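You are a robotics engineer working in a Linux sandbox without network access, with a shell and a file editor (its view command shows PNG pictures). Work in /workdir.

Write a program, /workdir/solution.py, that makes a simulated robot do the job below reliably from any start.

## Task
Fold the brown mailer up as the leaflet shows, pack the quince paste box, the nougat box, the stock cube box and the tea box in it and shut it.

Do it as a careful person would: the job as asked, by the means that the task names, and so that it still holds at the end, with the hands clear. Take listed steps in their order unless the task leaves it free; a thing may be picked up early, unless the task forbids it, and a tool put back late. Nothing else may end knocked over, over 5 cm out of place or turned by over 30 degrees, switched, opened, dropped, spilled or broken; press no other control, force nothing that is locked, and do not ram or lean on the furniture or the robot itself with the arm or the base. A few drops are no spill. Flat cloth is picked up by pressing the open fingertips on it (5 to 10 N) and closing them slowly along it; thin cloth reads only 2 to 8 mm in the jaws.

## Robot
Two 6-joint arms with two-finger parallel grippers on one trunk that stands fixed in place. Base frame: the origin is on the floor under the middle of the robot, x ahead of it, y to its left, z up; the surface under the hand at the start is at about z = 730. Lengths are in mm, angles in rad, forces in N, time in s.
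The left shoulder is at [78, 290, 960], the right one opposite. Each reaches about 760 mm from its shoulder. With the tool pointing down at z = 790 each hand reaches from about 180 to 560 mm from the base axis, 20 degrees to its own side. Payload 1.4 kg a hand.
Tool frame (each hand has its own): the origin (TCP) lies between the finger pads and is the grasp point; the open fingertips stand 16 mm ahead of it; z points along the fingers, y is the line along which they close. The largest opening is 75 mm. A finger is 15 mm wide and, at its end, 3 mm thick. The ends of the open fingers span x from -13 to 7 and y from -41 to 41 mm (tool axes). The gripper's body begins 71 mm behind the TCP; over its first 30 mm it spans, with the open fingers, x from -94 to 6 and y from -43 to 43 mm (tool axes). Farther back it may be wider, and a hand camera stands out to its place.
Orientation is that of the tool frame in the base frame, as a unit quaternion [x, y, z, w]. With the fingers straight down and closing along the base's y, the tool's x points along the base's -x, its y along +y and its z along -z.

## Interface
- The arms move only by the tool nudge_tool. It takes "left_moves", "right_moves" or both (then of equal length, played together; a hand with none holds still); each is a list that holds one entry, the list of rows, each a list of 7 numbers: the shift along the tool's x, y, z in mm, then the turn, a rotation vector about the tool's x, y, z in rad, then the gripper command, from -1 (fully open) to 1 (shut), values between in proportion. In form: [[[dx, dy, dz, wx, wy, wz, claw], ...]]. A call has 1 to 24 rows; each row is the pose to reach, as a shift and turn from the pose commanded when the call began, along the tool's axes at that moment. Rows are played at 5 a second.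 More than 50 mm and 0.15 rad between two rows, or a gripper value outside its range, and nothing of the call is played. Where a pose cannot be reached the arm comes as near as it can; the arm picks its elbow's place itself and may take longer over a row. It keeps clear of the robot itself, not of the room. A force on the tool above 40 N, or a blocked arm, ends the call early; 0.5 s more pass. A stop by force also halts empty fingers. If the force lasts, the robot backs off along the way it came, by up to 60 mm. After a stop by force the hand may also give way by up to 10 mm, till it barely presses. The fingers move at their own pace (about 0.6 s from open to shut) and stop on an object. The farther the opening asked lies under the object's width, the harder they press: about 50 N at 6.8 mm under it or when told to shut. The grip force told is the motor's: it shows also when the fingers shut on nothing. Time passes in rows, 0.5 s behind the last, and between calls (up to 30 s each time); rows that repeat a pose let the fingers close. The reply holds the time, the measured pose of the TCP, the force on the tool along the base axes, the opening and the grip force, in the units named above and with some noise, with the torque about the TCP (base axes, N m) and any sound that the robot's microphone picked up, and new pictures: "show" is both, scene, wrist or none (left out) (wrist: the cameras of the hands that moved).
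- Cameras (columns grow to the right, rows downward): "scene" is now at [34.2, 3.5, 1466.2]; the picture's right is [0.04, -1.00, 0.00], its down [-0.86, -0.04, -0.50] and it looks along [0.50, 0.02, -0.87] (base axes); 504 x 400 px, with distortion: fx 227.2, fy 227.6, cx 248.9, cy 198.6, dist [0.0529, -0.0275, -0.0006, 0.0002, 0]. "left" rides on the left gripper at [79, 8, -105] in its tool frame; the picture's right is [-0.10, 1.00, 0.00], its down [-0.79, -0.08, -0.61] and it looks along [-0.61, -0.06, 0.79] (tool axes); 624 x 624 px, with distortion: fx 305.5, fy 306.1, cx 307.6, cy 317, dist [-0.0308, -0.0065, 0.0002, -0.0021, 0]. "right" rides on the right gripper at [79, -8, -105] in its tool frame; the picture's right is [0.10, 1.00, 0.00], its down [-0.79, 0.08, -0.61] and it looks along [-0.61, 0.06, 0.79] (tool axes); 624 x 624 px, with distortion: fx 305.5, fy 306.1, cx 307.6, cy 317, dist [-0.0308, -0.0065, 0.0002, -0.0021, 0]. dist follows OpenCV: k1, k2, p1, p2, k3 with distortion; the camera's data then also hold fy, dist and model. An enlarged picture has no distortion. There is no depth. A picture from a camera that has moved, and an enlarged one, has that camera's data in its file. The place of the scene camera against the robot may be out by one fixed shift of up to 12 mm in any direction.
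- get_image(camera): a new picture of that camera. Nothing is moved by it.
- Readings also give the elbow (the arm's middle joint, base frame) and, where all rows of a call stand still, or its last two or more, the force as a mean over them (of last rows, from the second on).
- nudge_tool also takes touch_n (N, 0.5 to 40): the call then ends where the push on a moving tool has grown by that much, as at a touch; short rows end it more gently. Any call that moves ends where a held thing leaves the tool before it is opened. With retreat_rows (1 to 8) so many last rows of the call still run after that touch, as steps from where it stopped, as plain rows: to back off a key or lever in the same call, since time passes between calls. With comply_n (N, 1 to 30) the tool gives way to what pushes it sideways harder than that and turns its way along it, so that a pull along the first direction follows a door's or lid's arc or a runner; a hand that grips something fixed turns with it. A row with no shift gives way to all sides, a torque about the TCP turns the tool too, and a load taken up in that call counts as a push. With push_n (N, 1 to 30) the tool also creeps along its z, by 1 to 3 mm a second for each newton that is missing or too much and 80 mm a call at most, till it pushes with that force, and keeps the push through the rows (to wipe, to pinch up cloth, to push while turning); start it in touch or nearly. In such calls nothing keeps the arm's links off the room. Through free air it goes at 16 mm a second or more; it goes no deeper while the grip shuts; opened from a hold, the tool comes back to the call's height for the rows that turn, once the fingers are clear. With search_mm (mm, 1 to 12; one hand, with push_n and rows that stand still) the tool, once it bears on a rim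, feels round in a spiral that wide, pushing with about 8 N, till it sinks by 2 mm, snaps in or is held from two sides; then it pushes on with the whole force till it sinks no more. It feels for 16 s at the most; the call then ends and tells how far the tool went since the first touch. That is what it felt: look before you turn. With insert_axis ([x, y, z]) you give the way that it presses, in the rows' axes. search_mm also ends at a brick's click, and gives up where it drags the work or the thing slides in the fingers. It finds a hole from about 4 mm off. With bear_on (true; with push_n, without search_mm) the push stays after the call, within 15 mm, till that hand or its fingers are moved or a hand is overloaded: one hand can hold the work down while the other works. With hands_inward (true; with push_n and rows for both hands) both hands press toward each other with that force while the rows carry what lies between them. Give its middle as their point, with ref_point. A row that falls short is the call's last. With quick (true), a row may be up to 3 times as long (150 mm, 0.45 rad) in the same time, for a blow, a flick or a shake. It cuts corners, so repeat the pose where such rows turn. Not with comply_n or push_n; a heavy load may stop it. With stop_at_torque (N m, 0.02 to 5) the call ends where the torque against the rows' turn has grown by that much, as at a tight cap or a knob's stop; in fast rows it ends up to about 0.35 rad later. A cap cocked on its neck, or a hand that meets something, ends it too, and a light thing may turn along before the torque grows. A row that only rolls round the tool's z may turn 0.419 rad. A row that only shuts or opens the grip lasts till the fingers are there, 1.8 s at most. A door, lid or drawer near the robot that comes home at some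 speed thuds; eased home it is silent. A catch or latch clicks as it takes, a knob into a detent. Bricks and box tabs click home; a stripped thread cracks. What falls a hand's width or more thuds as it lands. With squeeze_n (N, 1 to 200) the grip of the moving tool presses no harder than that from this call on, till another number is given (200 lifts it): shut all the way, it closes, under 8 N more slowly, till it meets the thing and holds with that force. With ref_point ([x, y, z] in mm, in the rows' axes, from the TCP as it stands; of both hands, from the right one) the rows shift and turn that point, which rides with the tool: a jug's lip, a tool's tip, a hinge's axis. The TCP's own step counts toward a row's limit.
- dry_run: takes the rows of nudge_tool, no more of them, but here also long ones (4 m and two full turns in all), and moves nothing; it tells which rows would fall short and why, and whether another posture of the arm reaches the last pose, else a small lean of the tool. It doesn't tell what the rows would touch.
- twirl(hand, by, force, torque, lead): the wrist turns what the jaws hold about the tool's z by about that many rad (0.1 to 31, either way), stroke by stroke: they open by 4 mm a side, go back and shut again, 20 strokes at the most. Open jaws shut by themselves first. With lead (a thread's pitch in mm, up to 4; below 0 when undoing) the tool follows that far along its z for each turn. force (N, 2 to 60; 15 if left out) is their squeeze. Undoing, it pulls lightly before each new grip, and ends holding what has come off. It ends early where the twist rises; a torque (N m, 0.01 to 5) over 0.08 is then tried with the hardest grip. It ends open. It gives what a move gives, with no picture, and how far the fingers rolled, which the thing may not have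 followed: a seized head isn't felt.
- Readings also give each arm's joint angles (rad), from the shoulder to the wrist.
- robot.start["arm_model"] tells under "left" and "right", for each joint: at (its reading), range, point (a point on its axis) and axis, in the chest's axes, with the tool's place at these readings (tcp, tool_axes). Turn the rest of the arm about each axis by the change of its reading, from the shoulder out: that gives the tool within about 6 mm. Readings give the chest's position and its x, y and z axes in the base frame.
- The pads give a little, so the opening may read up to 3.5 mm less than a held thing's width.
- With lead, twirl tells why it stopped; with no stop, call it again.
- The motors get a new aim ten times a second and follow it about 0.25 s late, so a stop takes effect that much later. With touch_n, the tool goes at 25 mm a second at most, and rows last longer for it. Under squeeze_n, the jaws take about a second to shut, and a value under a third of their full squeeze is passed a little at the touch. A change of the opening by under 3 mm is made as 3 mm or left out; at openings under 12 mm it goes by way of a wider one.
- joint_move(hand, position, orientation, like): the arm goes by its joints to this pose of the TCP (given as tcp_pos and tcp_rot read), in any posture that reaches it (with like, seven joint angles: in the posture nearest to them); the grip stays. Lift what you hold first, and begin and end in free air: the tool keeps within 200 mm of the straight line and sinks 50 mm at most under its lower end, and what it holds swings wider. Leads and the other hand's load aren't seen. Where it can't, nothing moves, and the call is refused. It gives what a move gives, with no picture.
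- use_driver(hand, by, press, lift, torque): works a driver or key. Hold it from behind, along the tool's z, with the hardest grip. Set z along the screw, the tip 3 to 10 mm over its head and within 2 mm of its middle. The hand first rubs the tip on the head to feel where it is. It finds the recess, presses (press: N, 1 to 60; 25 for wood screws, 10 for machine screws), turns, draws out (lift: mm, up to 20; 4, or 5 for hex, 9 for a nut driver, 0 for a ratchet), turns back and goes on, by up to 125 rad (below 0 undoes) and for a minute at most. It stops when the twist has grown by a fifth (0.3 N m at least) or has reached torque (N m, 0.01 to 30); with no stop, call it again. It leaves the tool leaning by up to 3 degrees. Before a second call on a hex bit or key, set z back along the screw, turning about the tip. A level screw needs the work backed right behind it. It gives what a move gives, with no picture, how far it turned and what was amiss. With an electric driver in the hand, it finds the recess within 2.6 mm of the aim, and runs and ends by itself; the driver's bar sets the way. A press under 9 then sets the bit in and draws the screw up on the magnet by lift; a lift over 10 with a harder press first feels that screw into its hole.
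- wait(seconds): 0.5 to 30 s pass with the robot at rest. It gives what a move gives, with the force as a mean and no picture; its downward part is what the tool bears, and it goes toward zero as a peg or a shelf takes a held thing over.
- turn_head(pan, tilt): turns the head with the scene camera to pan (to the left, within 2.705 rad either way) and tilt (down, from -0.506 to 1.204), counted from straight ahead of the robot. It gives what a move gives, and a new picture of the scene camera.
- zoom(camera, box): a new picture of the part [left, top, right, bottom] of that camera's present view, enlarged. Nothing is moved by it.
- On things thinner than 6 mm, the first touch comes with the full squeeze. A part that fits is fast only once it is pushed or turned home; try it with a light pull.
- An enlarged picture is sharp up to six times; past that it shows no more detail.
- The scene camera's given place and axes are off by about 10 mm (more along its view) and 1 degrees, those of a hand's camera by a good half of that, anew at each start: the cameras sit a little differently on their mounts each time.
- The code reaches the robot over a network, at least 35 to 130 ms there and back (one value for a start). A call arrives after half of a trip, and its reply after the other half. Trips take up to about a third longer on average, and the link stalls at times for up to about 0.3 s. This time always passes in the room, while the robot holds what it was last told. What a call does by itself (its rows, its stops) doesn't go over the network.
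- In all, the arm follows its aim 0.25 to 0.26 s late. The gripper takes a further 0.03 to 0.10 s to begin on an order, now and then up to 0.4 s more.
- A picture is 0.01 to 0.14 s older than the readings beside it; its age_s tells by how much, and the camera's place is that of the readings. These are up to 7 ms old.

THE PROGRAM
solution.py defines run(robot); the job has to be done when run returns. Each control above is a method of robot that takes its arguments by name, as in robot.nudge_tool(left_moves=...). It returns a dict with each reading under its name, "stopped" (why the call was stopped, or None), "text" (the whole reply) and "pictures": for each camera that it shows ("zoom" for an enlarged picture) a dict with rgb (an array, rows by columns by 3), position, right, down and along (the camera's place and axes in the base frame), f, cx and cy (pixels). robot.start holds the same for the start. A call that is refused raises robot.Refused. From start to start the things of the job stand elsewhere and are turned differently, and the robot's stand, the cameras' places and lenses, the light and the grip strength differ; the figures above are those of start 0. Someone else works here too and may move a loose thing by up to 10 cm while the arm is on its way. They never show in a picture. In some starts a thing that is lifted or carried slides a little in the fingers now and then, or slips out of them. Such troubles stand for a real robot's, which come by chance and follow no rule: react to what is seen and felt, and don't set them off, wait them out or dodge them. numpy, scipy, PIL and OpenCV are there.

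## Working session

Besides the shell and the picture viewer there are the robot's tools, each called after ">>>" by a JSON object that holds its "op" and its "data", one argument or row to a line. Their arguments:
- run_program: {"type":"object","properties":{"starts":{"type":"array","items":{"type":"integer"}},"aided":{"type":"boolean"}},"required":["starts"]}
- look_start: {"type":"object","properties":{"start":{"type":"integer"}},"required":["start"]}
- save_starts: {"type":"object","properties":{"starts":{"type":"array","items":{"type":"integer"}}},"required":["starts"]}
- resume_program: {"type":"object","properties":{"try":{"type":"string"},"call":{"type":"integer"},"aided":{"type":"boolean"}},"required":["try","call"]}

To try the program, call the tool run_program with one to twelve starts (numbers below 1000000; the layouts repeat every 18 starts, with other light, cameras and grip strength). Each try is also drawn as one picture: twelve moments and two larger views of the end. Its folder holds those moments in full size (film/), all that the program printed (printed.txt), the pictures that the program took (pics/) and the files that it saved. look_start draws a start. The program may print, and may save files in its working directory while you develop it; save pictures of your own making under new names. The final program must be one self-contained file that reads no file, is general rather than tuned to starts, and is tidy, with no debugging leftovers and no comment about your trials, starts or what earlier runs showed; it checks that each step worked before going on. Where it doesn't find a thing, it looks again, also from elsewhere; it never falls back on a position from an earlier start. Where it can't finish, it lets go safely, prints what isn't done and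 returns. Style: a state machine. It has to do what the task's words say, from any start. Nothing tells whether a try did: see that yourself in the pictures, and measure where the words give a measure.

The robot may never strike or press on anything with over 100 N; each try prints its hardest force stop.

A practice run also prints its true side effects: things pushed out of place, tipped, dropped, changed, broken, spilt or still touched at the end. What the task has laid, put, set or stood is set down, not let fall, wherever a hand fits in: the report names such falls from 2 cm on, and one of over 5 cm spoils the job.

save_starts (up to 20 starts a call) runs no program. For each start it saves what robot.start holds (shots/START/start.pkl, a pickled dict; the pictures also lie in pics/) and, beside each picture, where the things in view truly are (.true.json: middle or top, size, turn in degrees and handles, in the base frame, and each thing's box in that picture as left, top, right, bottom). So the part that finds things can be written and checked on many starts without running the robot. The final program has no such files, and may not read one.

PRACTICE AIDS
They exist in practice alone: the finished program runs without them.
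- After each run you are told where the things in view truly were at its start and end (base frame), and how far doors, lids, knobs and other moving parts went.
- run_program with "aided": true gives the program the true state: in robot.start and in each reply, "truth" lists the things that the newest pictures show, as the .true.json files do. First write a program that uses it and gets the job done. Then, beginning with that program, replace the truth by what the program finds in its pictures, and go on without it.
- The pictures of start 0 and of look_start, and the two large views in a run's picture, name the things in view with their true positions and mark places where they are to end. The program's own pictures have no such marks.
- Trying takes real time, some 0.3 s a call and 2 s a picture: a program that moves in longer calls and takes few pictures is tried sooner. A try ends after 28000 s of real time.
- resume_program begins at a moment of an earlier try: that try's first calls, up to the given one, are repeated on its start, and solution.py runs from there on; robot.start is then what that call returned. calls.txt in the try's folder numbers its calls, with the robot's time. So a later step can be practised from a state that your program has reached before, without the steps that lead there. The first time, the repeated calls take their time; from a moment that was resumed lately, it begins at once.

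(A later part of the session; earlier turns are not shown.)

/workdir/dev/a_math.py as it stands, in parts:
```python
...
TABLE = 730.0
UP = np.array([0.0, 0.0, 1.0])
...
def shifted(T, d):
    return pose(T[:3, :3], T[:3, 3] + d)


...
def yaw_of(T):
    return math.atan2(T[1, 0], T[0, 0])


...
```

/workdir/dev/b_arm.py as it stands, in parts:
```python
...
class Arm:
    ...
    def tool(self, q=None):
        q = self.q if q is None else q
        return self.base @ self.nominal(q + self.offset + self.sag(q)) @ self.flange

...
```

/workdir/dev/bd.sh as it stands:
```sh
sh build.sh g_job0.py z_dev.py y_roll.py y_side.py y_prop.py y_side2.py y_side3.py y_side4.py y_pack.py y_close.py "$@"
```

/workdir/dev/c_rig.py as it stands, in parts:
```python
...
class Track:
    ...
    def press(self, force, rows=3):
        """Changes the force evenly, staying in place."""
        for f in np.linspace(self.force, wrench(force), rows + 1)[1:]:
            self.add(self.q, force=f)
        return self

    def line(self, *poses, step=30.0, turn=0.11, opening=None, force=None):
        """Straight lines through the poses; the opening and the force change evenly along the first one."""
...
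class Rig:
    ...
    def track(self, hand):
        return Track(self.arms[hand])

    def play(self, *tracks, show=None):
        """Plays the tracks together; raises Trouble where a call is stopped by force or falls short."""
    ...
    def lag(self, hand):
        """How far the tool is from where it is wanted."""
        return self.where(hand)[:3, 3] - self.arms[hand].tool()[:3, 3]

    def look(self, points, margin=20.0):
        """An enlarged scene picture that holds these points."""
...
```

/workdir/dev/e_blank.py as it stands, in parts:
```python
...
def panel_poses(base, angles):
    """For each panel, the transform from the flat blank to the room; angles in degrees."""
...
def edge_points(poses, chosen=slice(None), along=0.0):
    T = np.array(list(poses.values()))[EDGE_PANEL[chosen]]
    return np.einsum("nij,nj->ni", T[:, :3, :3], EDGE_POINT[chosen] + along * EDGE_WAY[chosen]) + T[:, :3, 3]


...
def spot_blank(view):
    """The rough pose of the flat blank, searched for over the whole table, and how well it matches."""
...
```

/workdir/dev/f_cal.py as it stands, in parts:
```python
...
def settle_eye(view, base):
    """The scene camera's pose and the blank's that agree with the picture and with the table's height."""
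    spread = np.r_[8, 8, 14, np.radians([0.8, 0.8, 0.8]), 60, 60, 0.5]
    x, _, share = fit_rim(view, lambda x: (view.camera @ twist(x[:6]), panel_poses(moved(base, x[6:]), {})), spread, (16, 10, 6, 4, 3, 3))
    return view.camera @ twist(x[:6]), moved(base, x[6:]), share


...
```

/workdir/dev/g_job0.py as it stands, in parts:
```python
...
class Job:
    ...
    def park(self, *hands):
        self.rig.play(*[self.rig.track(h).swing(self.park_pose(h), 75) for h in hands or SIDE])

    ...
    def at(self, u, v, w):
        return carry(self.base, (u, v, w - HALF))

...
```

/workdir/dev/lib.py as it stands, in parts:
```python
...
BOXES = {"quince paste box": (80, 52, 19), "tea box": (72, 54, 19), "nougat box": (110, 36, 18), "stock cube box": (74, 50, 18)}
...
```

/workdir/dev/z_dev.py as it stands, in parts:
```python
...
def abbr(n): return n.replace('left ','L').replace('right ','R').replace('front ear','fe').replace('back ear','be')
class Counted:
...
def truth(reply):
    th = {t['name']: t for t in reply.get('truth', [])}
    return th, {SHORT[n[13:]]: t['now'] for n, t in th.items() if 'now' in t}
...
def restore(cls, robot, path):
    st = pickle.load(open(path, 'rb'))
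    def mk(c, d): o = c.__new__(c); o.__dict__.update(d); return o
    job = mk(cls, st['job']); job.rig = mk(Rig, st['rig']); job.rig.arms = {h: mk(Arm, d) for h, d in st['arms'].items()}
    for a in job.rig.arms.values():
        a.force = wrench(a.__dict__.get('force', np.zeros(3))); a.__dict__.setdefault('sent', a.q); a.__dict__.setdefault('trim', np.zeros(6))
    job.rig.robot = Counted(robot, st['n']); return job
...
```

```bash
cd /workdir/dev; for f in y_close x33 x34 x35 x36 x37; do echo "#### $f"; cat $f.py; done; ls ../runs | tail -30
```

```text
#### y_close
def hold_high(job, hand, r=41):
    rig = job.rig; xs = -SIDE[hand]; u = 45 * xs; G = lambda r: grip_front(job, 89, xs, u, r=r)
    rig.play(job.reach(hand, G(85), 30).line(G(r), step=12).hold(1).hold(4, 0).press(hold_load(job, 89, 10, 250, r=r)))
    print('held', rig.reply[hand + '_gripper_width'])
def let_high(job, hand):
    rig = job.rig; xs = -SIDE[hand]
    rig.play(rig.track(hand).press((0, 0, 0)).hold(3, 30).line(grip_front(job, 89, xs, 45 * xs, r=90))); away(job, hand)
def fold_wing(job, hand, top=138):
    rig = job.rig; s = -SIDE[hand]
    def P(e, off=6.5, r=38):
        a, n = r * cosd(e) + off * sind(e), r * sind(e) - off * cosd(e)
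        return job.base @ job.grip(side_tool(s, 25, np.interp(e, (0, 140), (5, 40))), (0, 0, 14), np.array([s * (87.1 + a), 57.5 - n, 115]))
    F = lambda e, f: f * job.way(-s * sind(e), -cosd(e), 0)
    A = P(0, 22)
    t = job.reach(hand, shifted(A, job.way(s * 55, 0, 25)), 0).line(A, step=15)
    for e in np.linspace(0, top, 11): t.line(P(e), force=F(e, 3 * min(1, e / 20)))
    rig.play(t.hold(1)); tell(job, hand, 'wing', 1, BOX)
    t = rig.track(hand)
    for e in (120, 100, 80, 60, 50): t.line(P(e), force=F(e, max(0, (e - 70) / 22)))
    rig.play(t.line(shifted(P(50), job.way(s * 55, 0, 25)))); job.angles[hand + ' wing'] = 70; away(job, hand); tell(job, hand, 'out', 0, BOX)
def corner(lam, tau):
    a, b = np.array([0, -sind(lam), cosd(lam)]), np.array([0, -sind(lam + tau), cosd(lam + tau)])
    C = np.array([0, 56.5, 57.3]) + 109.5 * a
    return C, a, b, np.array([0, a[2], -a[1]]), np.array([0, b[2], -b[1]])
def fold_tuck(job, hand, top=80):
    rig = job.rig; s = -SIDE[hand]
    def P(lam, tau, r=27):
        C, a, b, _, _ = corner(lam, tau)
        R = axes(-b * cosd(27) - np.array([s * sind(27), 0, 0]), x=np.array([s, 0, 0.]))
        return job.base @ job.grip(R, (0, 0, 16), C + r * b + (s * 10, 0, 0))
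    def load(lam, tau, M, N):
        C, a, b, _, _ = corner(lam, tau); F = -N * a
        return np.r_[job.way(*F), job.way(*(np.cross(-27 * b, F) + (M, 0, 0)))]
    rig.play(job.reach(hand, P(0, 0, 80), 40).line(P(0, 0), step=12).hold(1).hold(4, 0)); print('tuck', rig.reply[hand + '_gripper_width'])
    t = rig.track(hand).press(load(0, 0, 0, 3), 2)
    for tau in np.arange(8, top + 1, 8): t.line(P(0, tau), force=load(0, tau, min(250, tau * 20), 3))
    rig.play(t.hold(1)); tell(job, hand, 'tuck', 1, BOX)
    t = rig.track(hand)
    for tau in (70, 60, 50, 40): t.line(P(0, tau), force=load(0, tau, (tau - 40) * 6, (tau - 40) / 14))
    rig.play(t.hold(3, 40).line(P(0, 40, 80))); tell(job, hand, 'out', 0, BOX); job.angles['tuck'] = 40
def corner_tool(job, hand, near, far, pitch=None, u=0, lean=33):
    s = -SIDE[hand]; y = unit(far - near); W = np.linalg.norm(far - near)
    z = np.array([0, y[2], -y[1]])
    R = axes(z * cosd(lean) - np.array([s * sind(lean), 0, 0]), x=np.array([s, 0, 0.]))
    return job.base @ job.grip(R, (4, 0, 16), (near + far) / 2 + (u, 0, 0)), W
def shut(job, hand):
    rig = job.rig
    def first(lam, tau, off=0):
        C, a, b, nl, nt = corner(lam, tau); P1 = C + 36 * b + (1.4 + off) * nt
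        return corner_tool(job, hand, P1, np.array([0, C[1] + 1.4 / cosd(lam) + (C[2] - P1[2]) * math.tan(math.radians(lam)) + np.interp(tau, (60, 106), (14, 0)), P1[2]]))
    def grip(lam, tau, d2):
        C, a, b, nl, nt = corner(lam, tau)
        return corner_tool(job, hand, C + 36 * b + 1.4 * nt, C - d2 * a + 1.4 * nl)
    A, W = first(0, 40, 10)
    rig.play(job.reach(hand, shifted(A, UP * 22), W).line(A, step=10))
    for part in (((0, 42), (2, 50), (4, 58), (6, 66)), ((8, 74), (11, 82), (14, 90)), ((17, 98), (20, 106))):
        t = rig.track(hand)
        for lam, tau in part:
            T, W = first(lam, tau); f = np.interp(tau, (40, 80), (0.5, 6)); C, a, b, nl, nt = corner(lam, tau)
            t.line(T, opening=W, step=4, force=job.way(*(-f * a)))
        rig.play(t.hold(1)); tell(job, hand, f'press{tau}', 1, BOX)
    checkpoint(job, 'corner')
    for part in ((25, 30, 35, 40), (45, 50, 55), (59, 63), (66, 69, 71)):
        t = rig.track(hand)
        for lam in part:
            T, W = grip(lam, 108, np.interp(lam, (20, 60), (20, 26))); C, a, b, nl, nt = corner(lam, 106)
            t.line(T, opening=W, step=5, force=job.way(*(-2.5 * nl - 2.5 * a)))
        rig.play(t.hold(1)); tell(job, hand, f'lid{lam}', 1, BOX); print(W, rig.reply[hand + '_gripper_width'], rig.reply[hand + '_finger_force'])
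    checkpoint(job, 'entered')
    for lam, W, pitch in ((72, 50, 48), (73, 64, 54), (78, 70, 58), (84, 70, 60), (90, 70, 60)):
        C, a, b, nl, nt = corner(lam, 90); far = C - 24 * a + 1.4 * nl
        T, W = corner_tool(job, hand, far - W * np.array([0, sind(pitch), cosd(pitch)]), far)
        rig.play(rig.track(hand).line(T, opening=W, step=4, force=job.way(*(-(4 if lam < 90 else 8) * nl))).hold(1)); tell(job, hand, f'down{lam}', lam in (73, 90), BOX)
    checkpoint(job, 'down')
    rig.play(rig.track(hand).press((0, 0, 0)).line(shifted(T, UP * 15), step=4).line(shifted(T, job.way(0, -30, 100)))); tell(job, hand, 'free', 0, BOX)
def wing_pose(job, s, e, W, r=41, off=3.5, lean=0, pitch=25, yaw=3, up=-1):
    R = rot([0, 0, -s * math.radians(yaw)]) @ axes(np.array([-s * cosd(pitch), 0, -sind(pitch)]), x=UP * up)
    a, n = r * cosd(e) + off * sind(e), r * sind(e) - off * cosd(e)
    return job.base @ job.grip(R, (0, -np.sign(R[1, 1]) * (W / 2 + 1.5), 15), np.array([s * (87.1 + a), 56.5 - lean - n, 115]))
def fold_wing(job, hand, last=15):
    rig = job.rig; s = -SIDE[hand]; P = lambda *a, **k: wing_pose(job, s, *a, **k)
    F = lambda e, f: f * job.way(-s * sind(e), -cosd(e), 0)
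    A = P(0, 0, off=20)
    t = job.reach(hand, shifted(A, job.way(s * 55, 0, 25)), 0).line(A, step=15)
    for part in ((0, 12, 24, 36, 48), (60, 72, 84, 96), (108, 120, 130)):
        for e in part:
            W = np.interp(e, (12, 60, 100, 130), (0, 55, 52, 40)); f = 3.3 * min(1, e / 20)
            t.line(P(e, W, lean=2 * f * cosd(e)), opening=W, force=F(e, f), step=8)
        rig.play(t.hold(1)); tell(job, hand, f'wing{e}', 1, BOX); t = rig.track(hand)
    for e, W, f in ((142, 30, 2), (152, 22, 1), (160, last, 0)):
        t.line(P(e, W, r=38, off=1.5), opening=W, force=F(110, f), step=5).hold(1)
    rig.play(t.hold(2)); tell(job, hand, 'squeezed', 1, BOX); print(rig.reply[hand + '_gripper_width'], rig.reply[hand + '_finger_force'])
    t = rig.track(hand).line(P(130, 45, r=38), opening=45, step=8).line(P(90, 56), opening=56, step=10)
    rig.play(t.line(shifted(P(90, 56), job.way(s * 60, 0, 25)))); job.angles[hand + ' wing'] = 85; away(job, hand); tell(job, hand, 'out', 0, BOX)
def tuck_pinch(job, hand, lam, tau, r=29, u=45, lean=38):
    s = -SIDE[hand]; C, a, b, _, _ = corner(lam, tau)
    R = axes(-b * cosd(lean) - np.array([s * sind(lean), 0, 0]), x=np.array([s, 0, 0.]))
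    return job.base @ job.grip(R, (0, 0, 16), C + r * b + (s * (u + (r - 29) * math.tan(math.radians(lean))), 0, 0))
def tuck_load(job, lam, tau, M, N):
    C, a, b, _, _ = corner(lam, tau); F = -N * a
    return np.r_[job.way(*F), job.way(*(np.cross(-29 * b, F) + (M, 0, 0)))]
def corner_grip(job, hand, lam, tau, d2, r=38, off=0, u=15, lean=33, wide=0):
    C, a, b, nl, nt = corner(lam, tau)
    return corner_tool(job, hand, C + r * b + (1.4 + off) * nt, C - d2 * a + off * nt + (1.4 + wide) * nl, u=-SIDE[hand] * u, lean=lean)
def fold_tuck(job, hand, top=88):
    rig = job.rig; P = lambda tau, r=29: tuck_pinch(job, hand, -tau / 22, tau, r=r, u=5, lean=27)
    load = lambda tau, M, N: tuck_load(job, 0, tau, M, N)
    rig.play(job.reach(hand, P(0, 75), 40).line(P(0), step=12).hold(1).hold(4, 0)); print('tuck', rig.reply[hand + '_gripper_width'])
    t = rig.track(hand).press(load(0, 0, 4), 2)
    for tau in np.arange(8, top + 1, 8): t.line(P(tau), force=load(tau, min(220, tau * 20), 4) + np.r_[job.way(0, min(2.2, tau / 10), 0), 0, 0, 0])
    rig.play(t.hold(1)); tell(job, hand, 'tuck', 0, BOX)
    t = rig.track(hand)
    for tau in (76, 65, 54, 44): t.line(P(tau), force=load(tau, (tau - 44) * 5, (tau - 44) / 11))
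    rig.play(t.hold(3, 40).line(P(44, 75))); tell(job, hand, 'out', 0, BOX); job.angles['tuck'] = 44
def contact(job, hand):
    _, ang = truth(job.rig.robot.last); T = inv(job.base) @ job.rig.where(hand); W = job.rig.reply[hand + '_gripper_width']
    C, a, b, nl, nt = corner(ang.get('lid', 0) + ang.get('back', 90) - 90, ang.get('tuck', 0))
    near, far = sorted((carry(T, (5, k * W / 2, 16)) - C for k in (1, -1)), key=lambda p: p[1])
    print('    near r %.1f off %.1f   far d %.1f off %.1f' % (near @ b, near @ nt, -far @ a, far @ nl), 'W', W, job.rig.reply[hand + '_finger_force'])
def shut(job, hand, r=43, peak=86, goal=109):
    rig = job.rig; rest = 0.57 * peak - 6; s = -SIDE[hand]
    def pressed(tau, off=0):
        Fn = 220 / r * np.clip((tau - rest) / (peak - rest), 0, 1); Ml = min(225, Fn * (r + 109.5 * cosd(tau))); lam = max(Ml / 20, (tau - 40) / 6)
        C, a, b, nl, nt = corner(lam, tau); P1 = C + r * b + (1.4 + off) * nt
        f = (Fn * (r + 109.5 * cosd(tau)) - Ml) / (109.5 * sind(tau))
        return corner_tool(job, hand, P1, P1 + (0, 50, 0))[0], job.way(*(-Fn * nt - f * b))
    A = pressed(rest, 8)[0]
    rig.play(job.reach(hand, shifted(A, UP * 20), 50).line(A, step=10))
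    for part in ((44, 50, 56, 62), (68, 74, 80, 86), (92, 98, 104, goal)):
        t = rig.track(hand)
        for tau in part:
            T, F = pressed(tau); t.line(T, step=4, force=F)
        rig.play(t.hold(1)); tell(job, hand, f'press{tau}', 1, BOX); contact(job, hand)
    checkpoint(job, 'corner')
    for part in ((12, 16, 20), (25, 30, 35, 40), (45, 50, 55), (59, 62), (65, 68)):
        t = rig.track(hand)
        for lam in part:
            d2 = min(34, -r * cosd(lam + goal) / cosd(lam)); T, W = corner_grip(job, hand, lam, goal, d2, r, u=0)
            d = 56.5 - carry(inv(job.base) @ T, (4, 0, 16))[1]; F = min(6, 236 / d)
            t.line(T, opening=W, step=5, force=np.r_[0, 0, -F, job.way(236 - F * d, 0, 0)])
        rig.play(t.hold(1)); tell(job, hand, f'lid{lam}', 1, BOX); contact(job, hand)
    checkpoint(job, 'entered')
    for lam, pitch, F in ((69, 55, 3), (71, 75, 5), (75, 95, 7), (82, 100, 8), (90, 100, 10)):
        C, a, b, nl, nt = corner(lam, 90); far = C - 34 * a + 1.4 * nl
        T, W = corner_tool(job, hand, far - W * np.array([0, sind(pitch), cosd(pitch)]), far)
        rig.play(rig.track(hand).line(T, opening=W, step=4, force=(0, 0, -F)).hold(1)); tell(job, hand, f'down{lam}', lam in (75, 90), BOX)
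    checkpoint(job, 'down')
    rig.play(rig.track(hand).press((0, 0, 0)).line(shifted(T, UP * 15), step=4).line(shifted(T, job.way(0, 0, 110)))); tell(job, hand, 'free', 0, BOX)
def on_corner(job, hand, lam, tau, r=39, clear=0, off=0, peak=86):
    """Pose, opening and load of a hand with one fingertip on the tuck and the other behind the lid."""
    rest = 0.57 * peak - 6; C, a, b, nl, nt = corner(lam, tau)
    near = C + r * b + (1.4 + off) * nt
    d2 = -r * cosd(lam + tau) / cosd(lam)
    far = C - min(d2, 66) * a + 1.4 * nl
    if d2 <= 66: far = far + (0, (far[2] - near[2]) * math.tan(math.radians(lam)) + clear, near[2] - far[2])
    Fn = 220 / r * np.clip((tau - rest) / (peak - rest), 0, 1)
    Ff = 0 if clear else max(0, min(240, 17 * lam) - Fn * (r + 109.5 * cosd(tau))) / (109.5 - min(d2, 66))
    if clear: far = near + (0, max(far[1] - near[1], 46), 0)
    M = np.cross((near - far) / 2, -Fn * nt + Ff * nl)
    return *corner_tool(job, hand, near, far), np.r_[job.way(*(-Fn * nt - Ff * nl)), job.way(*M)]
def shut(job, hand, goal=109):
    rig = job.rig
    A, W, _ = on_corner(job, hand, 0, 43, clear=8, off=8)
    rig.play(job.reach(hand, shifted(A, UP * 20), W).line(A, step=10))
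    for part in (((1, 45, 8), (5, 50, 8), (10, 56, 8), (13, 62, 8)), ((15, 68, 8), (16, 74, 7), (16, 80, 6), (16, 86, 4)), ((16, 92, 0), (17, 97, 0), (19, 101, 0)),
                 ((22, 104, 0), (26, 106, 0), (30, 107, 0)), ((35, 108, 0), (40, 108, 0), (45, 108, 0)), ((49, goal, 0), (53, goal, 0)), ((56, goal, 0), (59, goal, 0)), ((62, goal, 0), (65, goal, 0)), ((67, goal, 0), (69, goal, 0))):
        t = rig.track(hand)
        for lam, tau, clear in part:
            T, W, F = on_corner(job, hand, lam, tau, clear=clear); t.line(T, opening=W, step=5, force=F)
        rig.play(t.hold(1)); tell(job, hand, f'{lam},{tau}', 1, BOX); contact(job, hand); rig.correct(hand)
    checkpoint(job, 'entered')
    rig.arms[hand].trim *= 0
    for lam, pitch, F in ((70, 80, 5), (73, 95, 8), (77, 100, 9), (83, 100, 10), (90, 100, 12)):
        C, a, b, nl, nt = corner(lam, 90); far = C - 62 * a + 1.4 * nl
        T, W = corner_tool(job, hand, far - 72 * np.array([0, sind(pitch), cosd(pitch)]), far)
        rig.play(rig.track(hand).line(T, opening=W, step=4, force=(0, 0, -F)).hold(1)); tell(job, hand, f'down{lam}', lam in (77, 90), BOX)
    checkpoint(job, 'down')
    rig.play(rig.track(hand).press((0, 0, 0)).line(shifted(T, UP * 15), step=4).line(shifted(T, job.way(0, 0, 110)))); tell(job, hand, 'free', 0, BOX)
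def follow(job, hand, parts, pic=1, **k):
    rig = job.rig
    for part in parts:
        t = rig.track(hand)
        for lam, tau, clear, r in part:
            T, W, F = on_corner(job, hand, lam, tau, r=r, clear=clear, **k); t.line(T, opening=W, step=5, force=F)
        rig.play(t.hold(1)); tell(job, hand, f'{lam},{tau}', pic, BOX); contact(job, hand)
def shut(job, hand, goal=112, top=150):
    rig = job.rig
    A, W, _ = on_corner(job, hand, 0, 43, r=44, clear=8, off=8)
    rig.play(job.reach(hand, shifted(A, UP * 20), W).line(A, step=10))
    follow(job, hand, (((1, 45, 8, 44), (6, 50, 8, 44), (11, 56, 8, 44), (14, 62, 8, 44), (16, 68, 8, 44), (17, 74, 7, 43), (17, 80, 6, 42), (17, 86, 4, 41)),
                       ((16, 92, 0, 40), (15, 98, 0, 39), (14, 104, 0, 38)),
                       [(np.interp(tau, (104, 130), (14, 8)), tau, 0, 37) for tau in np.linspace(110, top, 6)]))
    checkpoint(job, 'squeezed')
    follow(job, hand, ([(lam, np.interp(lam, (12, 36), (top, goal)), 0, 37) for lam in (14, 18, 22, 26, 30, 35, 40)], [(lam, goal, 0, 37) for lam in (45, 50, 54, 58)], [(lam, goal, 0, 37) for lam in (61, 64)], [(lam, goal, 0, 37) for lam in (67, 70)]), peak=top)
    checkpoint(job, 'entered')
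    for lam, pitch, F in ((72, 80, 5), (75, 92, 6), (78, 100, 7), (83, 100, 8), (90, 100, 10)):
        C, a, b, nl, nt = corner(lam, 90); far = C - 62 * a + 1.4 * nl
        T, W = corner_tool(job, hand, far - 68 * np.array([0, sind(pitch), cosd(pitch)]), far)
        rig.play(rig.track(hand).line(T, opening=W, step=4, force=(0, 0, -F)).hold(1)); tell(job, hand, f'down{lam}', lam in (75, 90), BOX)
    checkpoint(job, 'down')
    rig.play(rig.track(hand).press((0, 0, 0)).line(shifted(T, UP * 15), step=4).line(shifted(T, job.way(0, 0, 110)))); tell(job, hand, 'free', 0, BOX)
def lid_pinch(job, hand, lam, W, d=33):
    s = -SIDE[hand]; C, a, b, nl, nt = corner(lam, 0); far = C - d * a + 1.4 * nl
    T = corner_tool(job, hand, far - W * nl, far)[0]
    return T
def soft_corner(job, hand, lam, tau, r, d2, lpeak, tpeak, off=0):
    C, a, b, nl, nt = corner(lam, tau)
    near, far = C + r * b + (1.4 + off) * nt, C - d2 * a + (1.4 + off) * nl
    spring = lambda x, peak: np.clip((x - 0.57 * peak + 6) / (0.43 * peak + 6), 0, 1)
    Fn = 220 / r * spring(tau, tpeak); Ff = max(0, 236 * spring(lam, lpeak) - Fn * (r + 109.5 * cosd(tau))) / (109.5 - d2)
    M = np.cross((near - far) / 2, -Fn * nt + Ff * nl)
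    return *corner_tool(job, hand, near, far), np.r_[job.way(*(-Fn * nt - Ff * nl)), job.way(*M)]
def finish(job, hand, goal=112):
    rig = job.rig
    t = rig.track(hand).line(lid_pinch(job, hand, 12, 14), opening=14, step=3, force=(0, 0, -3)).hold(1).line(lid_pinch(job, hand, 12, 7), opening=7, step=3).hold(2)
    rig.play(t); tell(job, hand, 'pinched', 1, BOX); contact(job, hand)
    t = rig.track(hand)
    for lam in (18, 26, 34, 42, 50, 57, 62):
        d = 76 * sind(lam); F = min(5, 236 / d); t.line(lid_pinch(job, hand, lam, 7), force=np.r_[0, 0, -F, job.way(236 - F * d, 0, 0)], step=8)
    rig.play(t.hold(1)); tell(job, hand, 'turned', 1, BOX); contact(job, hand)
    t = rig.track(hand)
    for lam in (54, 46, 38, 32): t.line(lid_pinch(job, hand, lam, 7), force=(0, 0, -(lam - 30) / 10), step=8)
    for tau in (150, 135, 120, goal):
        T, W, F = soft_corner(job, hand, 33, tau, 34, np.interp(tau, (goal, 150), (40, 34)), 62, 168); t.line(T, opening=W, force=F, step=5)
    rig.play(t.hold(1)); tell(job, hand, 'opened', 1, BOX); contact(job, hand)
    checkpoint(job, 'opened')
    for part in ((38, 43, 48), (53, 58), (61, 64), (67, 70)):
        t = rig.track(hand)
        for lam in part:
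            T, W, F = soft_corner(job, hand, lam, goal, 34, 40, 62, 168); t.line(T, opening=W, force=F, step=5)
        rig.play(t.hold(1)); tell(job, hand, f'lid{lam}', 1, BOX); contact(job, hand)
    checkpoint(job, 'entered')
    for lam, pitch, F in ((72, 65, 4), (74, 80, 4), (78, 95, 5), (83, 100, 6), (90, 100, 8)):
        C, a, b, nl, nt = corner(lam, 90); far = C - 40 * a + 1.4 * nl
        T, W = corner_tool(job, hand, far - 55 * np.array([0, sind(pitch), cosd(pitch)]), far)
        rig.play(rig.track(hand).line(T, opening=W, step=4, force=(0, 0, -F)).hold(1)); tell(job, hand, f'down{lam}', lam in (74, 90), BOX)
    checkpoint(job, 'down')
    rig.play(rig.track(hand).press((0, 0, 0)).line(shifted(T, UP * 15), step=4).line(shifted(T, job.way(0, 0, 110)))); tell(job, hand, 'free', 1, BOX)
#### x33
def run(robot):
    global BOX
    job = restore(Job, robot, '/workdir/runs/061_start11/ck_packed.pkl'); rig = job.rig
    BOX = ((-120, -60, 0), (120, -60, 0), (120, 60, 0), (-120, 60, 0), (0, 60, 150))
    HIDE.extend(['ear', 'inner', 'outer', 'top'])
    try:
        hold_high(job, 'right'); fold_wing(job, 'left'); let_high(job, 'right'); sync(job, 'wing', ('lid', 'left wing'), 0)
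        hold_high(job, 'left'); fold_wing(job, 'right'); let_high(job, 'left'); sync(job, 'wings', ('lid', 'left wing', 'right wing'))
        checkpoint(job, 'wings')
        fold_tuck(job, 'right')
        checkpoint(job, 'tuck')
        shut(job, 'right')
        job.angles.update(lid=90, tuck=90); job.park('right'); rig.robot.wait(seconds=5); tell(job, 'right', 'end', 1, BOX)
    finally:
        sheets()
#### x34
def run(robot):
    global BOX
    job = restore(Job, robot, '/workdir/runs/061_start11/ck_packed.pkl'); rig = job.rig
    BOX = ((-120, -60, 0), (120, -60, 0), (120, 60, 0), (-120, 60, 0), (0, 60, 150))
    HIDE.extend(['ear', 'inner', 'outer', 'top'])
    try:
        hold_high(job, 'right'); fold_wing(job, 'left'); let_high(job, 'right'); sync(job, 'wing', ('lid',), 0)
        hold_high(job, 'left'); fold_wing(job, 'right'); let_high(job, 'left'); sync(job, 'wings', ('lid',))
        checkpoint(job, 'wings')
        fold_tuck(job, 'right')
        checkpoint(job, 'tuck')
    finally:
        sheets()
#### x35
def run(robot):
    global BOX
    job = restore(Job, robot, '/workdir/runs/065_start11/ck_tuck.pkl'); rig = job.rig
    BOX = ((-120, -60, 0), (120, -60, 0), (120, 60, 0), (-120, 60, 0), (0, 60, 150))
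    HIDE.extend(['ear', 'inner', 'outer', 'top', 'wing'])
    try:
        shut(job, 'right')
        job.angles.update(lid=90, tuck=90); job.park('right'); rig.robot.wait(seconds=30); tell(job, 'right', 'end', 1, BOX)
    finally:
        sheets()
#### x36
def run(robot):
    global BOX
    job = restore(Job, robot, '/workdir/runs/067_start11/ck_squeezed.pkl'); rig = job.rig
    BOX = ((-120, -60, 0), (120, -60, 0), (120, 60, 0), (-120, 60, 0), (0, 60, 150))
    HIDE.extend(['ear', 'inner', 'outer', 'top', 'wing'])
    try:
        finish(job, 'right')
        job.angles.update(lid=90, tuck=90); job.park('right'); rig.robot.wait(seconds=30); tell(job, 'right', 'end', 1, BOX)
    finally:
        sheets()
#### x37
def run(robot):
    global BOX
    job = restore(Job, robot, '/workdir/runs/063_start11/ck_wings.pkl'); rig = job.rig; hand = 'right'
    BOX = ((-120, -60, 0), (120, -60, 0), (120, 60, 0), (-120, 60, 0), (0, 60, 150))
    P = lambda tau, r=29: tuck_pinch(job, hand, 0, tau, r=r, u=5, lean=27)
    def angle():
        rig.look(np.array([job.at(*p) for p in BOX]), 60); return truth(rig.robot.last)[1].get('tuck', -1)
    now = 0
    rig.play(job.reach(hand, P(0, 75), 40))
    for peak, held, T in ((80, 80, 0), (60, 60, 10), (60, 60, 20), (60, 60, 60), (80, 80, 10), (80, 80, 20), (80, 80, 60), (30, 30, 0), (30, 30, 30)):
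        rig.play(rig.track(hand).line(P(now, 75), P(now), step=12).hold(1).hold(4, 0))
        t = rig.track(hand)
        for tau in np.linspace(now, peak, 8)[1:]: t.line(P(tau), force=tuck_load(job, 0, tau, 150 * np.sign(peak - now), 4))
        t0 = rig.play(t.hold(1))['time']; a = angle()
        for _ in range(T // 10): rig.robot.wait(seconds=10)
        b = angle()
        t1 = rig.play(rig.track(hand).press((0, 0, 0), 1).hold(3, 75).line(P(peak * .8, 80)))['time']
        now = angle(); rig.robot.wait(seconds=20); c = angle()
        print(f'held {a:.1f}->{b:.1f} for {t1 - t0:.0f} s: rest {now:.1f}, 20 s later {c:.1f}'); now = c
041_start11
042_start11
043_start11
044_start11
045_start11
046_start11
047_start11
048_start11
049_start11
050_start11
051_start11
052_start11
053_start11
054_start11
055_start11
056_start11
057_start11
058_start11
059_start11
060_start11
061_start11
062_start11
063_start11
064_start11
065_start11
066_start11
067_start11
068_start11
069_start11
070_start11
```

```bash
cd /workdir; cat runs/068_start11/printed.txt | cut -c1-220; echo; echo; cat runs/069_start11/printed.txt | cut -c1-220; ls runs/069_start11; cat runs/068_start11/calls.txt | tail -30 | cut -c1-150
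```

```text
   <312> stopped in row 7 (right hand): the held thing left the tool; the commanded pose is now the measured one
pinched tip [ -0.  33. 134.] lag [ 3. -5. -1.] F [ 0. -0.  4.] [314]  [408.0, 4.0, 731.0] -90.0 0 back=91 front=89 lid=12 tuck=172
    near r 34.6 off 4.2   far d 33.9 off -2.8 W 6.2 52.7
turned tip [ -1. -17.  88.] lag [ 2. -3. -6.] F [ 0. -2.  5.] [316]  [410.0, 5.0, 731.0] -90.0 0 back=91 front=89 lid=63 tuck=172
    near r 33.9 off 4.2   far d 33.3 off -2.7 W 6.2 53.0
opened tip [ -0.   4. 121.] lag [ 3.  5. -2.] F [ 1. -2.  1.] [318]  [411.0, 5.0, 731.0] -90.0 0 back=90 front=89 lid=31 tuck=121
    near r 36.3 off 0.7   far d 44.6 off 3.4 W 43.8 0.2
CHECKPOINT opened call 318
lid48 tip [ -2. -13. 103.] lag [ 1.  3. -3.] F [-1.  1.  1.] [320]  [411.0, 5.0, 731.0] -90.0 0 back=91 front=90 lid=47 tuck=122
    near r 36.8 off 3.3   far d 44.6 off 1.0 W 44.0 1.1
lid58 tip [ -1. -21.  90.] lag [ 2.  2. -3.] F [-2.  2.  1.] [322]  [411.0, 5.0, 731.0] -90.0 0 back=91 front=90 lid=56 tuck=122
    near r 37.2 off 4.5   far d 43.7 off -0.2 W 44.0 1.1
lid64 tip [ -1. -24.  81.] lag [ 3.  2. -3.] F [-1.  2.  2.] [324]  [411.0, 5.0, 731.0] -90.0 0 back=91 front=90 lid=63 tuck=121
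    near r 37.0 off 4.7   far d 43.4 off -0.4 W 44.0 1.0
lid70 tip [ -0. -26.  73.] lag [ 3.  2. -1.] F [-0.  1.  4.] [326]  [411.0, 5.0, 731.0] -90.0 0 back=91 front=90 lid=67 tuck=121
    near r 38.5 off 5.0   far d 43.1 off -1.2 W 44.0 1.4
CHECKPOINT entered call 326
down72 tip [  0. -29.  70.] lag [ 4.  5. -1.] F [1. 0. 3.] [328]  [410.0, 5.0, 731.0] -90.0 0 back=91 front=90 lid=69 tuck=110
down74 tip [  1. -33.  73.] lag [ 4.  4. -3.] F [ 1. -1.  2.] [330]  [410.0, 5.0, 731.0] -90.0 0 back=91 front=90 lid=73 tuck=102
down78 tip [  1. -33.  73.] lag [ 4.  5. -6.] F [ 1. -3.  1.] [332]  [410.0, 5.0, 731.0] -90.0 0 back=91 front=90 lid=81 tuck=102
down83 tip [  1. -33.  67.] lag [ 4.  5. -8.] F [ 0. -0.  3.] [334]  [410.0, 5.0, 731.0] -90.0 0 back=91 front=89 lid=89 tuck=102
down90 tip [  1. -34.  63.] lag [ 4.  5. -3.] F [ 1. -1. 11.] [336]  [410.0, 5.0, 731.0] -90.0 0 back=91 front=89 lid=92 tuck=101
CHECKPOINT down call 336
free tip [ -1. -39. 172.] lag [ 2.  1. -4.] F [ 1.  0. -1.] [338]  [409.0, 5.0, 731.0] -90.0 0 back=91 front=89 lid=53 tuck=102
end tip [ 472. -116.  214.] lag [-2. -1.  0.] F [1. 3. 1.] [341]  [409.0, 5.0, 731.0] -90.0 0 


free tip [ -1. -39. 173.] lag [ 2.  1. -4.] F [-1. -1. -2.] [341]  [410.0, 5.0, 731.0] -90.0 0 back=91 front=90 Lwing=89 lid=91 Rwing=89 tuck=100
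free tip [ -1. -39. 173.] lag [ 2.  1. -4.] F [-1. -1. -2.] [343]  [410.0, 5.0, 731.0] -90.0 0 back=91 front=90 Lwing=89 lid=91 Rwing=89 tuck=100
free tip [ -1. -39. 173.] lag [ 2.  1. -4.] F [-1. -1. -2.] [345]  [410.0, 5.0, 731.0] -90.0 0 back=91 front=90 Lwing=89 lid=91 Rwing=89 tuck=100
calls.txt
film
film.png
pics
printed.txt
solution.py
312 617.0 s nudge_tool
313 617.8 s nudge_tool
314 617.9 s zoom
315 621.5 s nudge_tool
316 621.6 s zoom
317 625.6 s nudge_tool
318 625.7 s zoom
319 627.7 s nudge_tool
320 627.8 s zoom
321 629.4 s nudge_tool
322 629.5 s zoom
323 630.7 s nudge_tool
324 630.8 s zoom
325 632.0 s nudge_tool
326 632.1 s zoom
327 633.3 s nudge_tool
328 633.4 s zoom
329 635.3 s nudge_tool
330 635.4 s zoom
331 636.8 s nudge_tool
332 636.9 s zoom
333 637.9 s nudge_tool
334 638.0 s zoom
335 639.4 s nudge_tool
336 639.4 s zoom
337 642.2 s nudge_tool
338 642.3 s zoom
339 646.1 s nudge_tool
340 676.7 s wait
341 676.8 s zoom
```

View /workdir/start0/pics/000_scene.png

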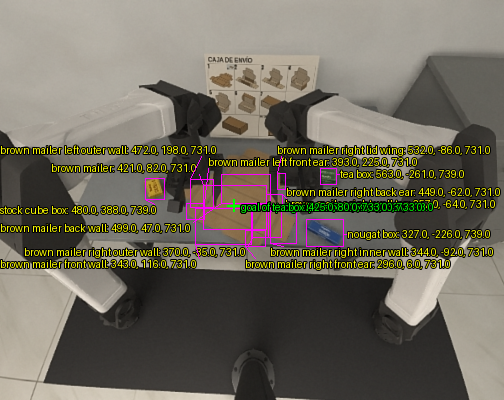

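```bash
cd /workdir/dev; cat > x38.py <<'EOF'
def run(robot):
    global BOX
    job = restore(Job, robot, '/workdir/runs/068_start11/ck_down.pkl'); rig = job.rig; hand = 'right'
    BOX = ((-120, -60, 0), (120, -60, 0), (120, 60, 0), (-120, 60, 0), (0, 60, 150))
    def angles(tag):
        rig.look(np.array([job.at(*p) for p in BOX]), 60); th, a = truth(rig.robot.last)
        print(tag, {abbr(k): a[k] for k in ('lid', 'tuck', 'left wing', 'right wing', 'front', 'back') if k in a}, rig.lag(hand), {n[:3]: t['centre'] for n, t in th.items() if n in BOXES})
    T = rig.arms[hand].tool()
    rig.reply = rig.robot.wait(seconds=0.5); angles('start')
    for hold in (8, 15, 30, 30):
        rig.reply = rig.robot.wait(seconds=hold); angles(f'held {hold}')
        rig.play(rig.track(hand).press((0, 0, 0)).line(shifted(T, UP * 12), step=4).hold(2)); angles('up 12')
        rig.play(rig.track(hand).line(T, step=4, force=(0, 0, -8)).hold(2)); angles('down')
EOF
sh bd.sh x38.py
```

```text
(no output)
```

>>> {"op": "resume_program", "data": {
  "try": "068_start11",
  "call": 336,
  "aided": true
}}

```text
start 11: the program ran to its end; ended at 743 s after 26 calls; force stops 0; side effects: ob box lid is still touched; picture: runs/071_start11/film.png
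truly, at the start (base frame, mm): brown mailer middle [392.0, 9.0, 731.0], turned -80.0 degrees; quince paste box middle [584.0, 423.0, 739.0], turned 153.0 degrees; brown mailer inside top [396.0, 10.0, 733.0], turned -80.0 degrees; nougat box middle [426.0, -305.0, 739.0], turned -129.0 degrees; stock cube box middle [591.0, 259.0, 739.0], turned -99.0 degrees; tea box middle [580.0, -180.0, 739.0], turned -139.0 degrees; brown mailer left inner wall middle [360.0, 197.0, 731.0], turned to 0.0 degrees (shut 90.0, open 0.0); brown mailer left wall top middle [365.0, 166.0, 731.0], turned to 0.0 degrees (shut 90.0, open 0.0); brown mailer left outer wall middle [370.0, 135.0, 731.0], turned to -0.0 degrees (shut 90.0, open 0.0); brown mailer left front ear middle [289.0, 113.0, 731.0], turned to -0.0 degrees (shut 90.0, open 0.0); brown mailer left back ear middle [454.0, 142.0, 731.0], turned to 0.0 degrees (shut 90.0, open 0.0); brown mailer right front ear middle [330.0, -123.0, 731.0], turned to -0.0 degrees (shut 90.0, open 0.0); brown mailer front wall middle [309.0, -5.0, 731.0], turned to 0.0 degrees (shut 90.0, open 0.0); brown mailer right outer wall middle [414.0, -116.0, 731.0], turned to -0.0 degrees (shut 90.0, open 0.0); brown mailer left lid wing middle [541.0, 145.0, 731.0], turned to 0.0 degrees (shut 90.0, open 0.0); brown mailer right wall top middle [419.0, -147.0, 731.0], turned to 0.0 degrees (shut 90.0, open 0.0)
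truly, at the end (base frame, mm): brown mailer middle [410.0, 6.0, 731.0], turned -90.0 degrees; brown mailer lid middle [410.0, 6.0, 786.0], turned to 91.5 degrees (shut 90.0, open 0.0); brown mailer tuck flap middle [362.0, 6.0, 759.0], turned to 100.5 degrees (shut 90.0, open 0.0); brown mailer front wall middle [353.0, 6.0, 760.0], turned to 89.5 degrees (shut 90.0, open 0.0); brown mailer right wall top middle [409.0, -89.0, 789.0], turned to 81.6 degrees (shut 90.0, open 0.0); brown mailer right lid wing middle [410.0, -82.0, 765.0], turned to 89.0 degrees (shut 90.0, open 0.0); brown mailer right front ear middle [378.0, -89.0, 759.0], turned to 89.5 degrees (shut 90.0, open 0.0); brown mailer right inner wall middle [409.0, -86.0, 761.0], turned to 97.6 degrees (shut 90.0, open 0.0); brown mailer right outer wall middle [409.0, -93.0, 760.0], turned to 89.6 degrees (shut 90.0, open 0.0); brown mailer back wall middle [466.0, 5.0, 760.0], turned to 91.4 degrees (shut 90.0, open 0.0); brown mailer left lid wing middle [411.0, 93.0, 765.0], turned to 89.0 degrees (shut 90.0, open 0.0); brown mailer left wall top middle [411.0, 101.0, 789.0], turned to 81.2 degrees (shut 90.0, open 0.0); brown mailer left inner wall middle [411.0, 97.0, 762.0], turned to 98.0 degrees (shut 90.0, open 0.0); brown mailer left outer wall middle [411.0, 104.0, 760.0], turned to 89.6 degrees (shut 90.0, open 0.0); leaflet middle [774.0, -30.0, 863.0], turned -92.0 degrees
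truly, parts that move: brown mailer left inner wall turns from 90 (shut) to 0 (open) degrees: 0 at the start, 0 to 98 on the way, 98 at the end; brown mailer left wall top turns from 90 (shut) to 0 (open) degrees: 0 at the start, 0 to 81.2 on the way, 81.2 at the end; brown mailer left outer wall turns from 90 (shut) to 0 (open) degrees: -0 at the start, -0 to 89.6 on the way, 89.6 at the end; brown mailer left front ear turns from 90 (shut) to 0 (open) degrees: -0 at the start, -0 to -0 on the way, -0 at the end; brown mailer left back ear turns from 90 (shut) to 0 (open) degrees: 0 at the start, 0 to 0 on the way, 0 at the end; brown mailer right front ear turns from 90 (shut) to 0 (open) degrees: -0 at the start, -0 to 89.5 on the way, 89.5 at the end; brown mailer front wall turns from 90 (shut) to 0 (open) degrees: 0 at the start, 0 to 89.5 on the way, 89.5 at the end; brown mailer right outer wall turns from 90 (shut) to 0 (open) degrees: -0 at the start, -0 to 89.6 on the way, 89.6 at the end
start {'lid': 91.5, 'tuck': 100.6, 'Lwing': 89.0, 'Rwing': 89.0, 'front': 89.4, 'back': 91.4} [ 5.5 -3.6 -3.6] {}
held 8 {'lid': 91.5, 'tuck': 100.6, 'Lwing': 89.0, 'Rwing': 89.0, 'front': 89.4, 'back': 91.4} [ 5.5 -3.6 -3.6] {}
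up 12 {'lid': 90.2, 'tuck': 100.6, 'Lwing': 88.9, 'Rwing': 88.9, 'front': 89.4, 'back': 91.3} [ 0.1 -3.4 -4.6] {}
down {'lid': 91.5, 'tuck': 100.6, 'Lwing': 89.0, 'Rwing': 89.0, 'front': 89.4, 'back': 91.4} [-2.  -8.2 -2.9] {}
held 15 {'lid': 91.5, 'tuck': 100.5, 'Lwing': 89.0, 'Rwing': 89.0, 'front': 89.4, 'back': 91.4} [-1.9 -8.1 -2.9] {}
up 12 {'lid': 90.7, 'tuck': 100.5, 'Lwing': 88.9, 'Rwing': 88.9, 'front': 89.4, 'back': 91.3} [-0.6 -3.  -3.8] {}
down {'lid': 91.5, 'tuck': 100.5, 'Lwing': 89.0, 'Rwing': 89.0, 'front': 89.4, 'back': 91.4} [-1.1 -7.4 -2.7] {}
held 30 {'lid': 91.5, 'tuck': 100.5, 'Lwing': 89.0, 'Rwing': 89.0, 'front': 89.5, 'back': 91.4} [-1.  -7.3 -2.8] {}
up 12 {'lid': 91.2, 'tuck': 100.5, 'Lwing': 88.9, 'Rwing': 88.9, 'front': 89.5, 'back': 91.3} [ 0.4 -1.9 -2.2] {}
down {'lid': 91.5, 'tuck': 100.5, 'Lwing': 89.0, 'Rwing': 89.0, 'front': 89.5, 'back': 91.4} [-1.8 -9.2 -2.7] {}
held 30 {'lid': 91.5, 'tuck': 100.5, 'Lwing': 89.0, 'Rwing': 89.0, 'front': 89.5, 'back': 91.4} [-2.  -8.8 -2.8] {}
up 12 {'lid': 91.2, 'tuck': 100.5, 'Lwing': 88.9, 'Rwing': 88.9, 'front': 89.5, 'back': 91.3} [-0.9 -3.6 -4.2] {}
down {'lid': 91.5, 'tuck': 100.5, 'Lwing': 89.0, 'Rwing': 89.0, 'front': 89.5, 'back': 91.4} [-2.8 -9.  -2.7] {}
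```

```bash
cd /workdir/dev; cat > x39.py <<'EOF'
def run(robot):
    job = Job(Counted(robot)); rig = job.rig
    job.park(); rig.play(rig.track('left').hold(2))
    full = rig.robot.get_image(camera='scene')
    view = rig.look([(150, -650, TABLE), (150, 650, TABLE), (800, -650, TABLE), (800, 650, TABLE)])
    base, score = spot_blank(view)
    near = rig.look(edge_points(panel_poses(base, {})), 40)
    eye, b, share = settle_eye(near, base)
    th, _ = truth(rig.robot.last); m = th['brown mailer']
    print('blank', b[:3, 3], '%.1f %.2f %.2f' % (math.degrees(yaw_of(b)), score, share), 'true', m['centre'], m['yaw'])
    pickle.dump(dict(full=full['pictures']['scene'], truth=full.get('truth'), wide=(view.rgb, view.lens), near=(near.rgb, near.lens), eye0=rig.eye, eye=eye, base=b, balls=view.balls, start={k: v for k, v in robot.start.items() if k != 'pictures'}), open('survey.pkl', 'wb'))
EOF
sh bd.sh x39.py
```

```text
(no output)
```

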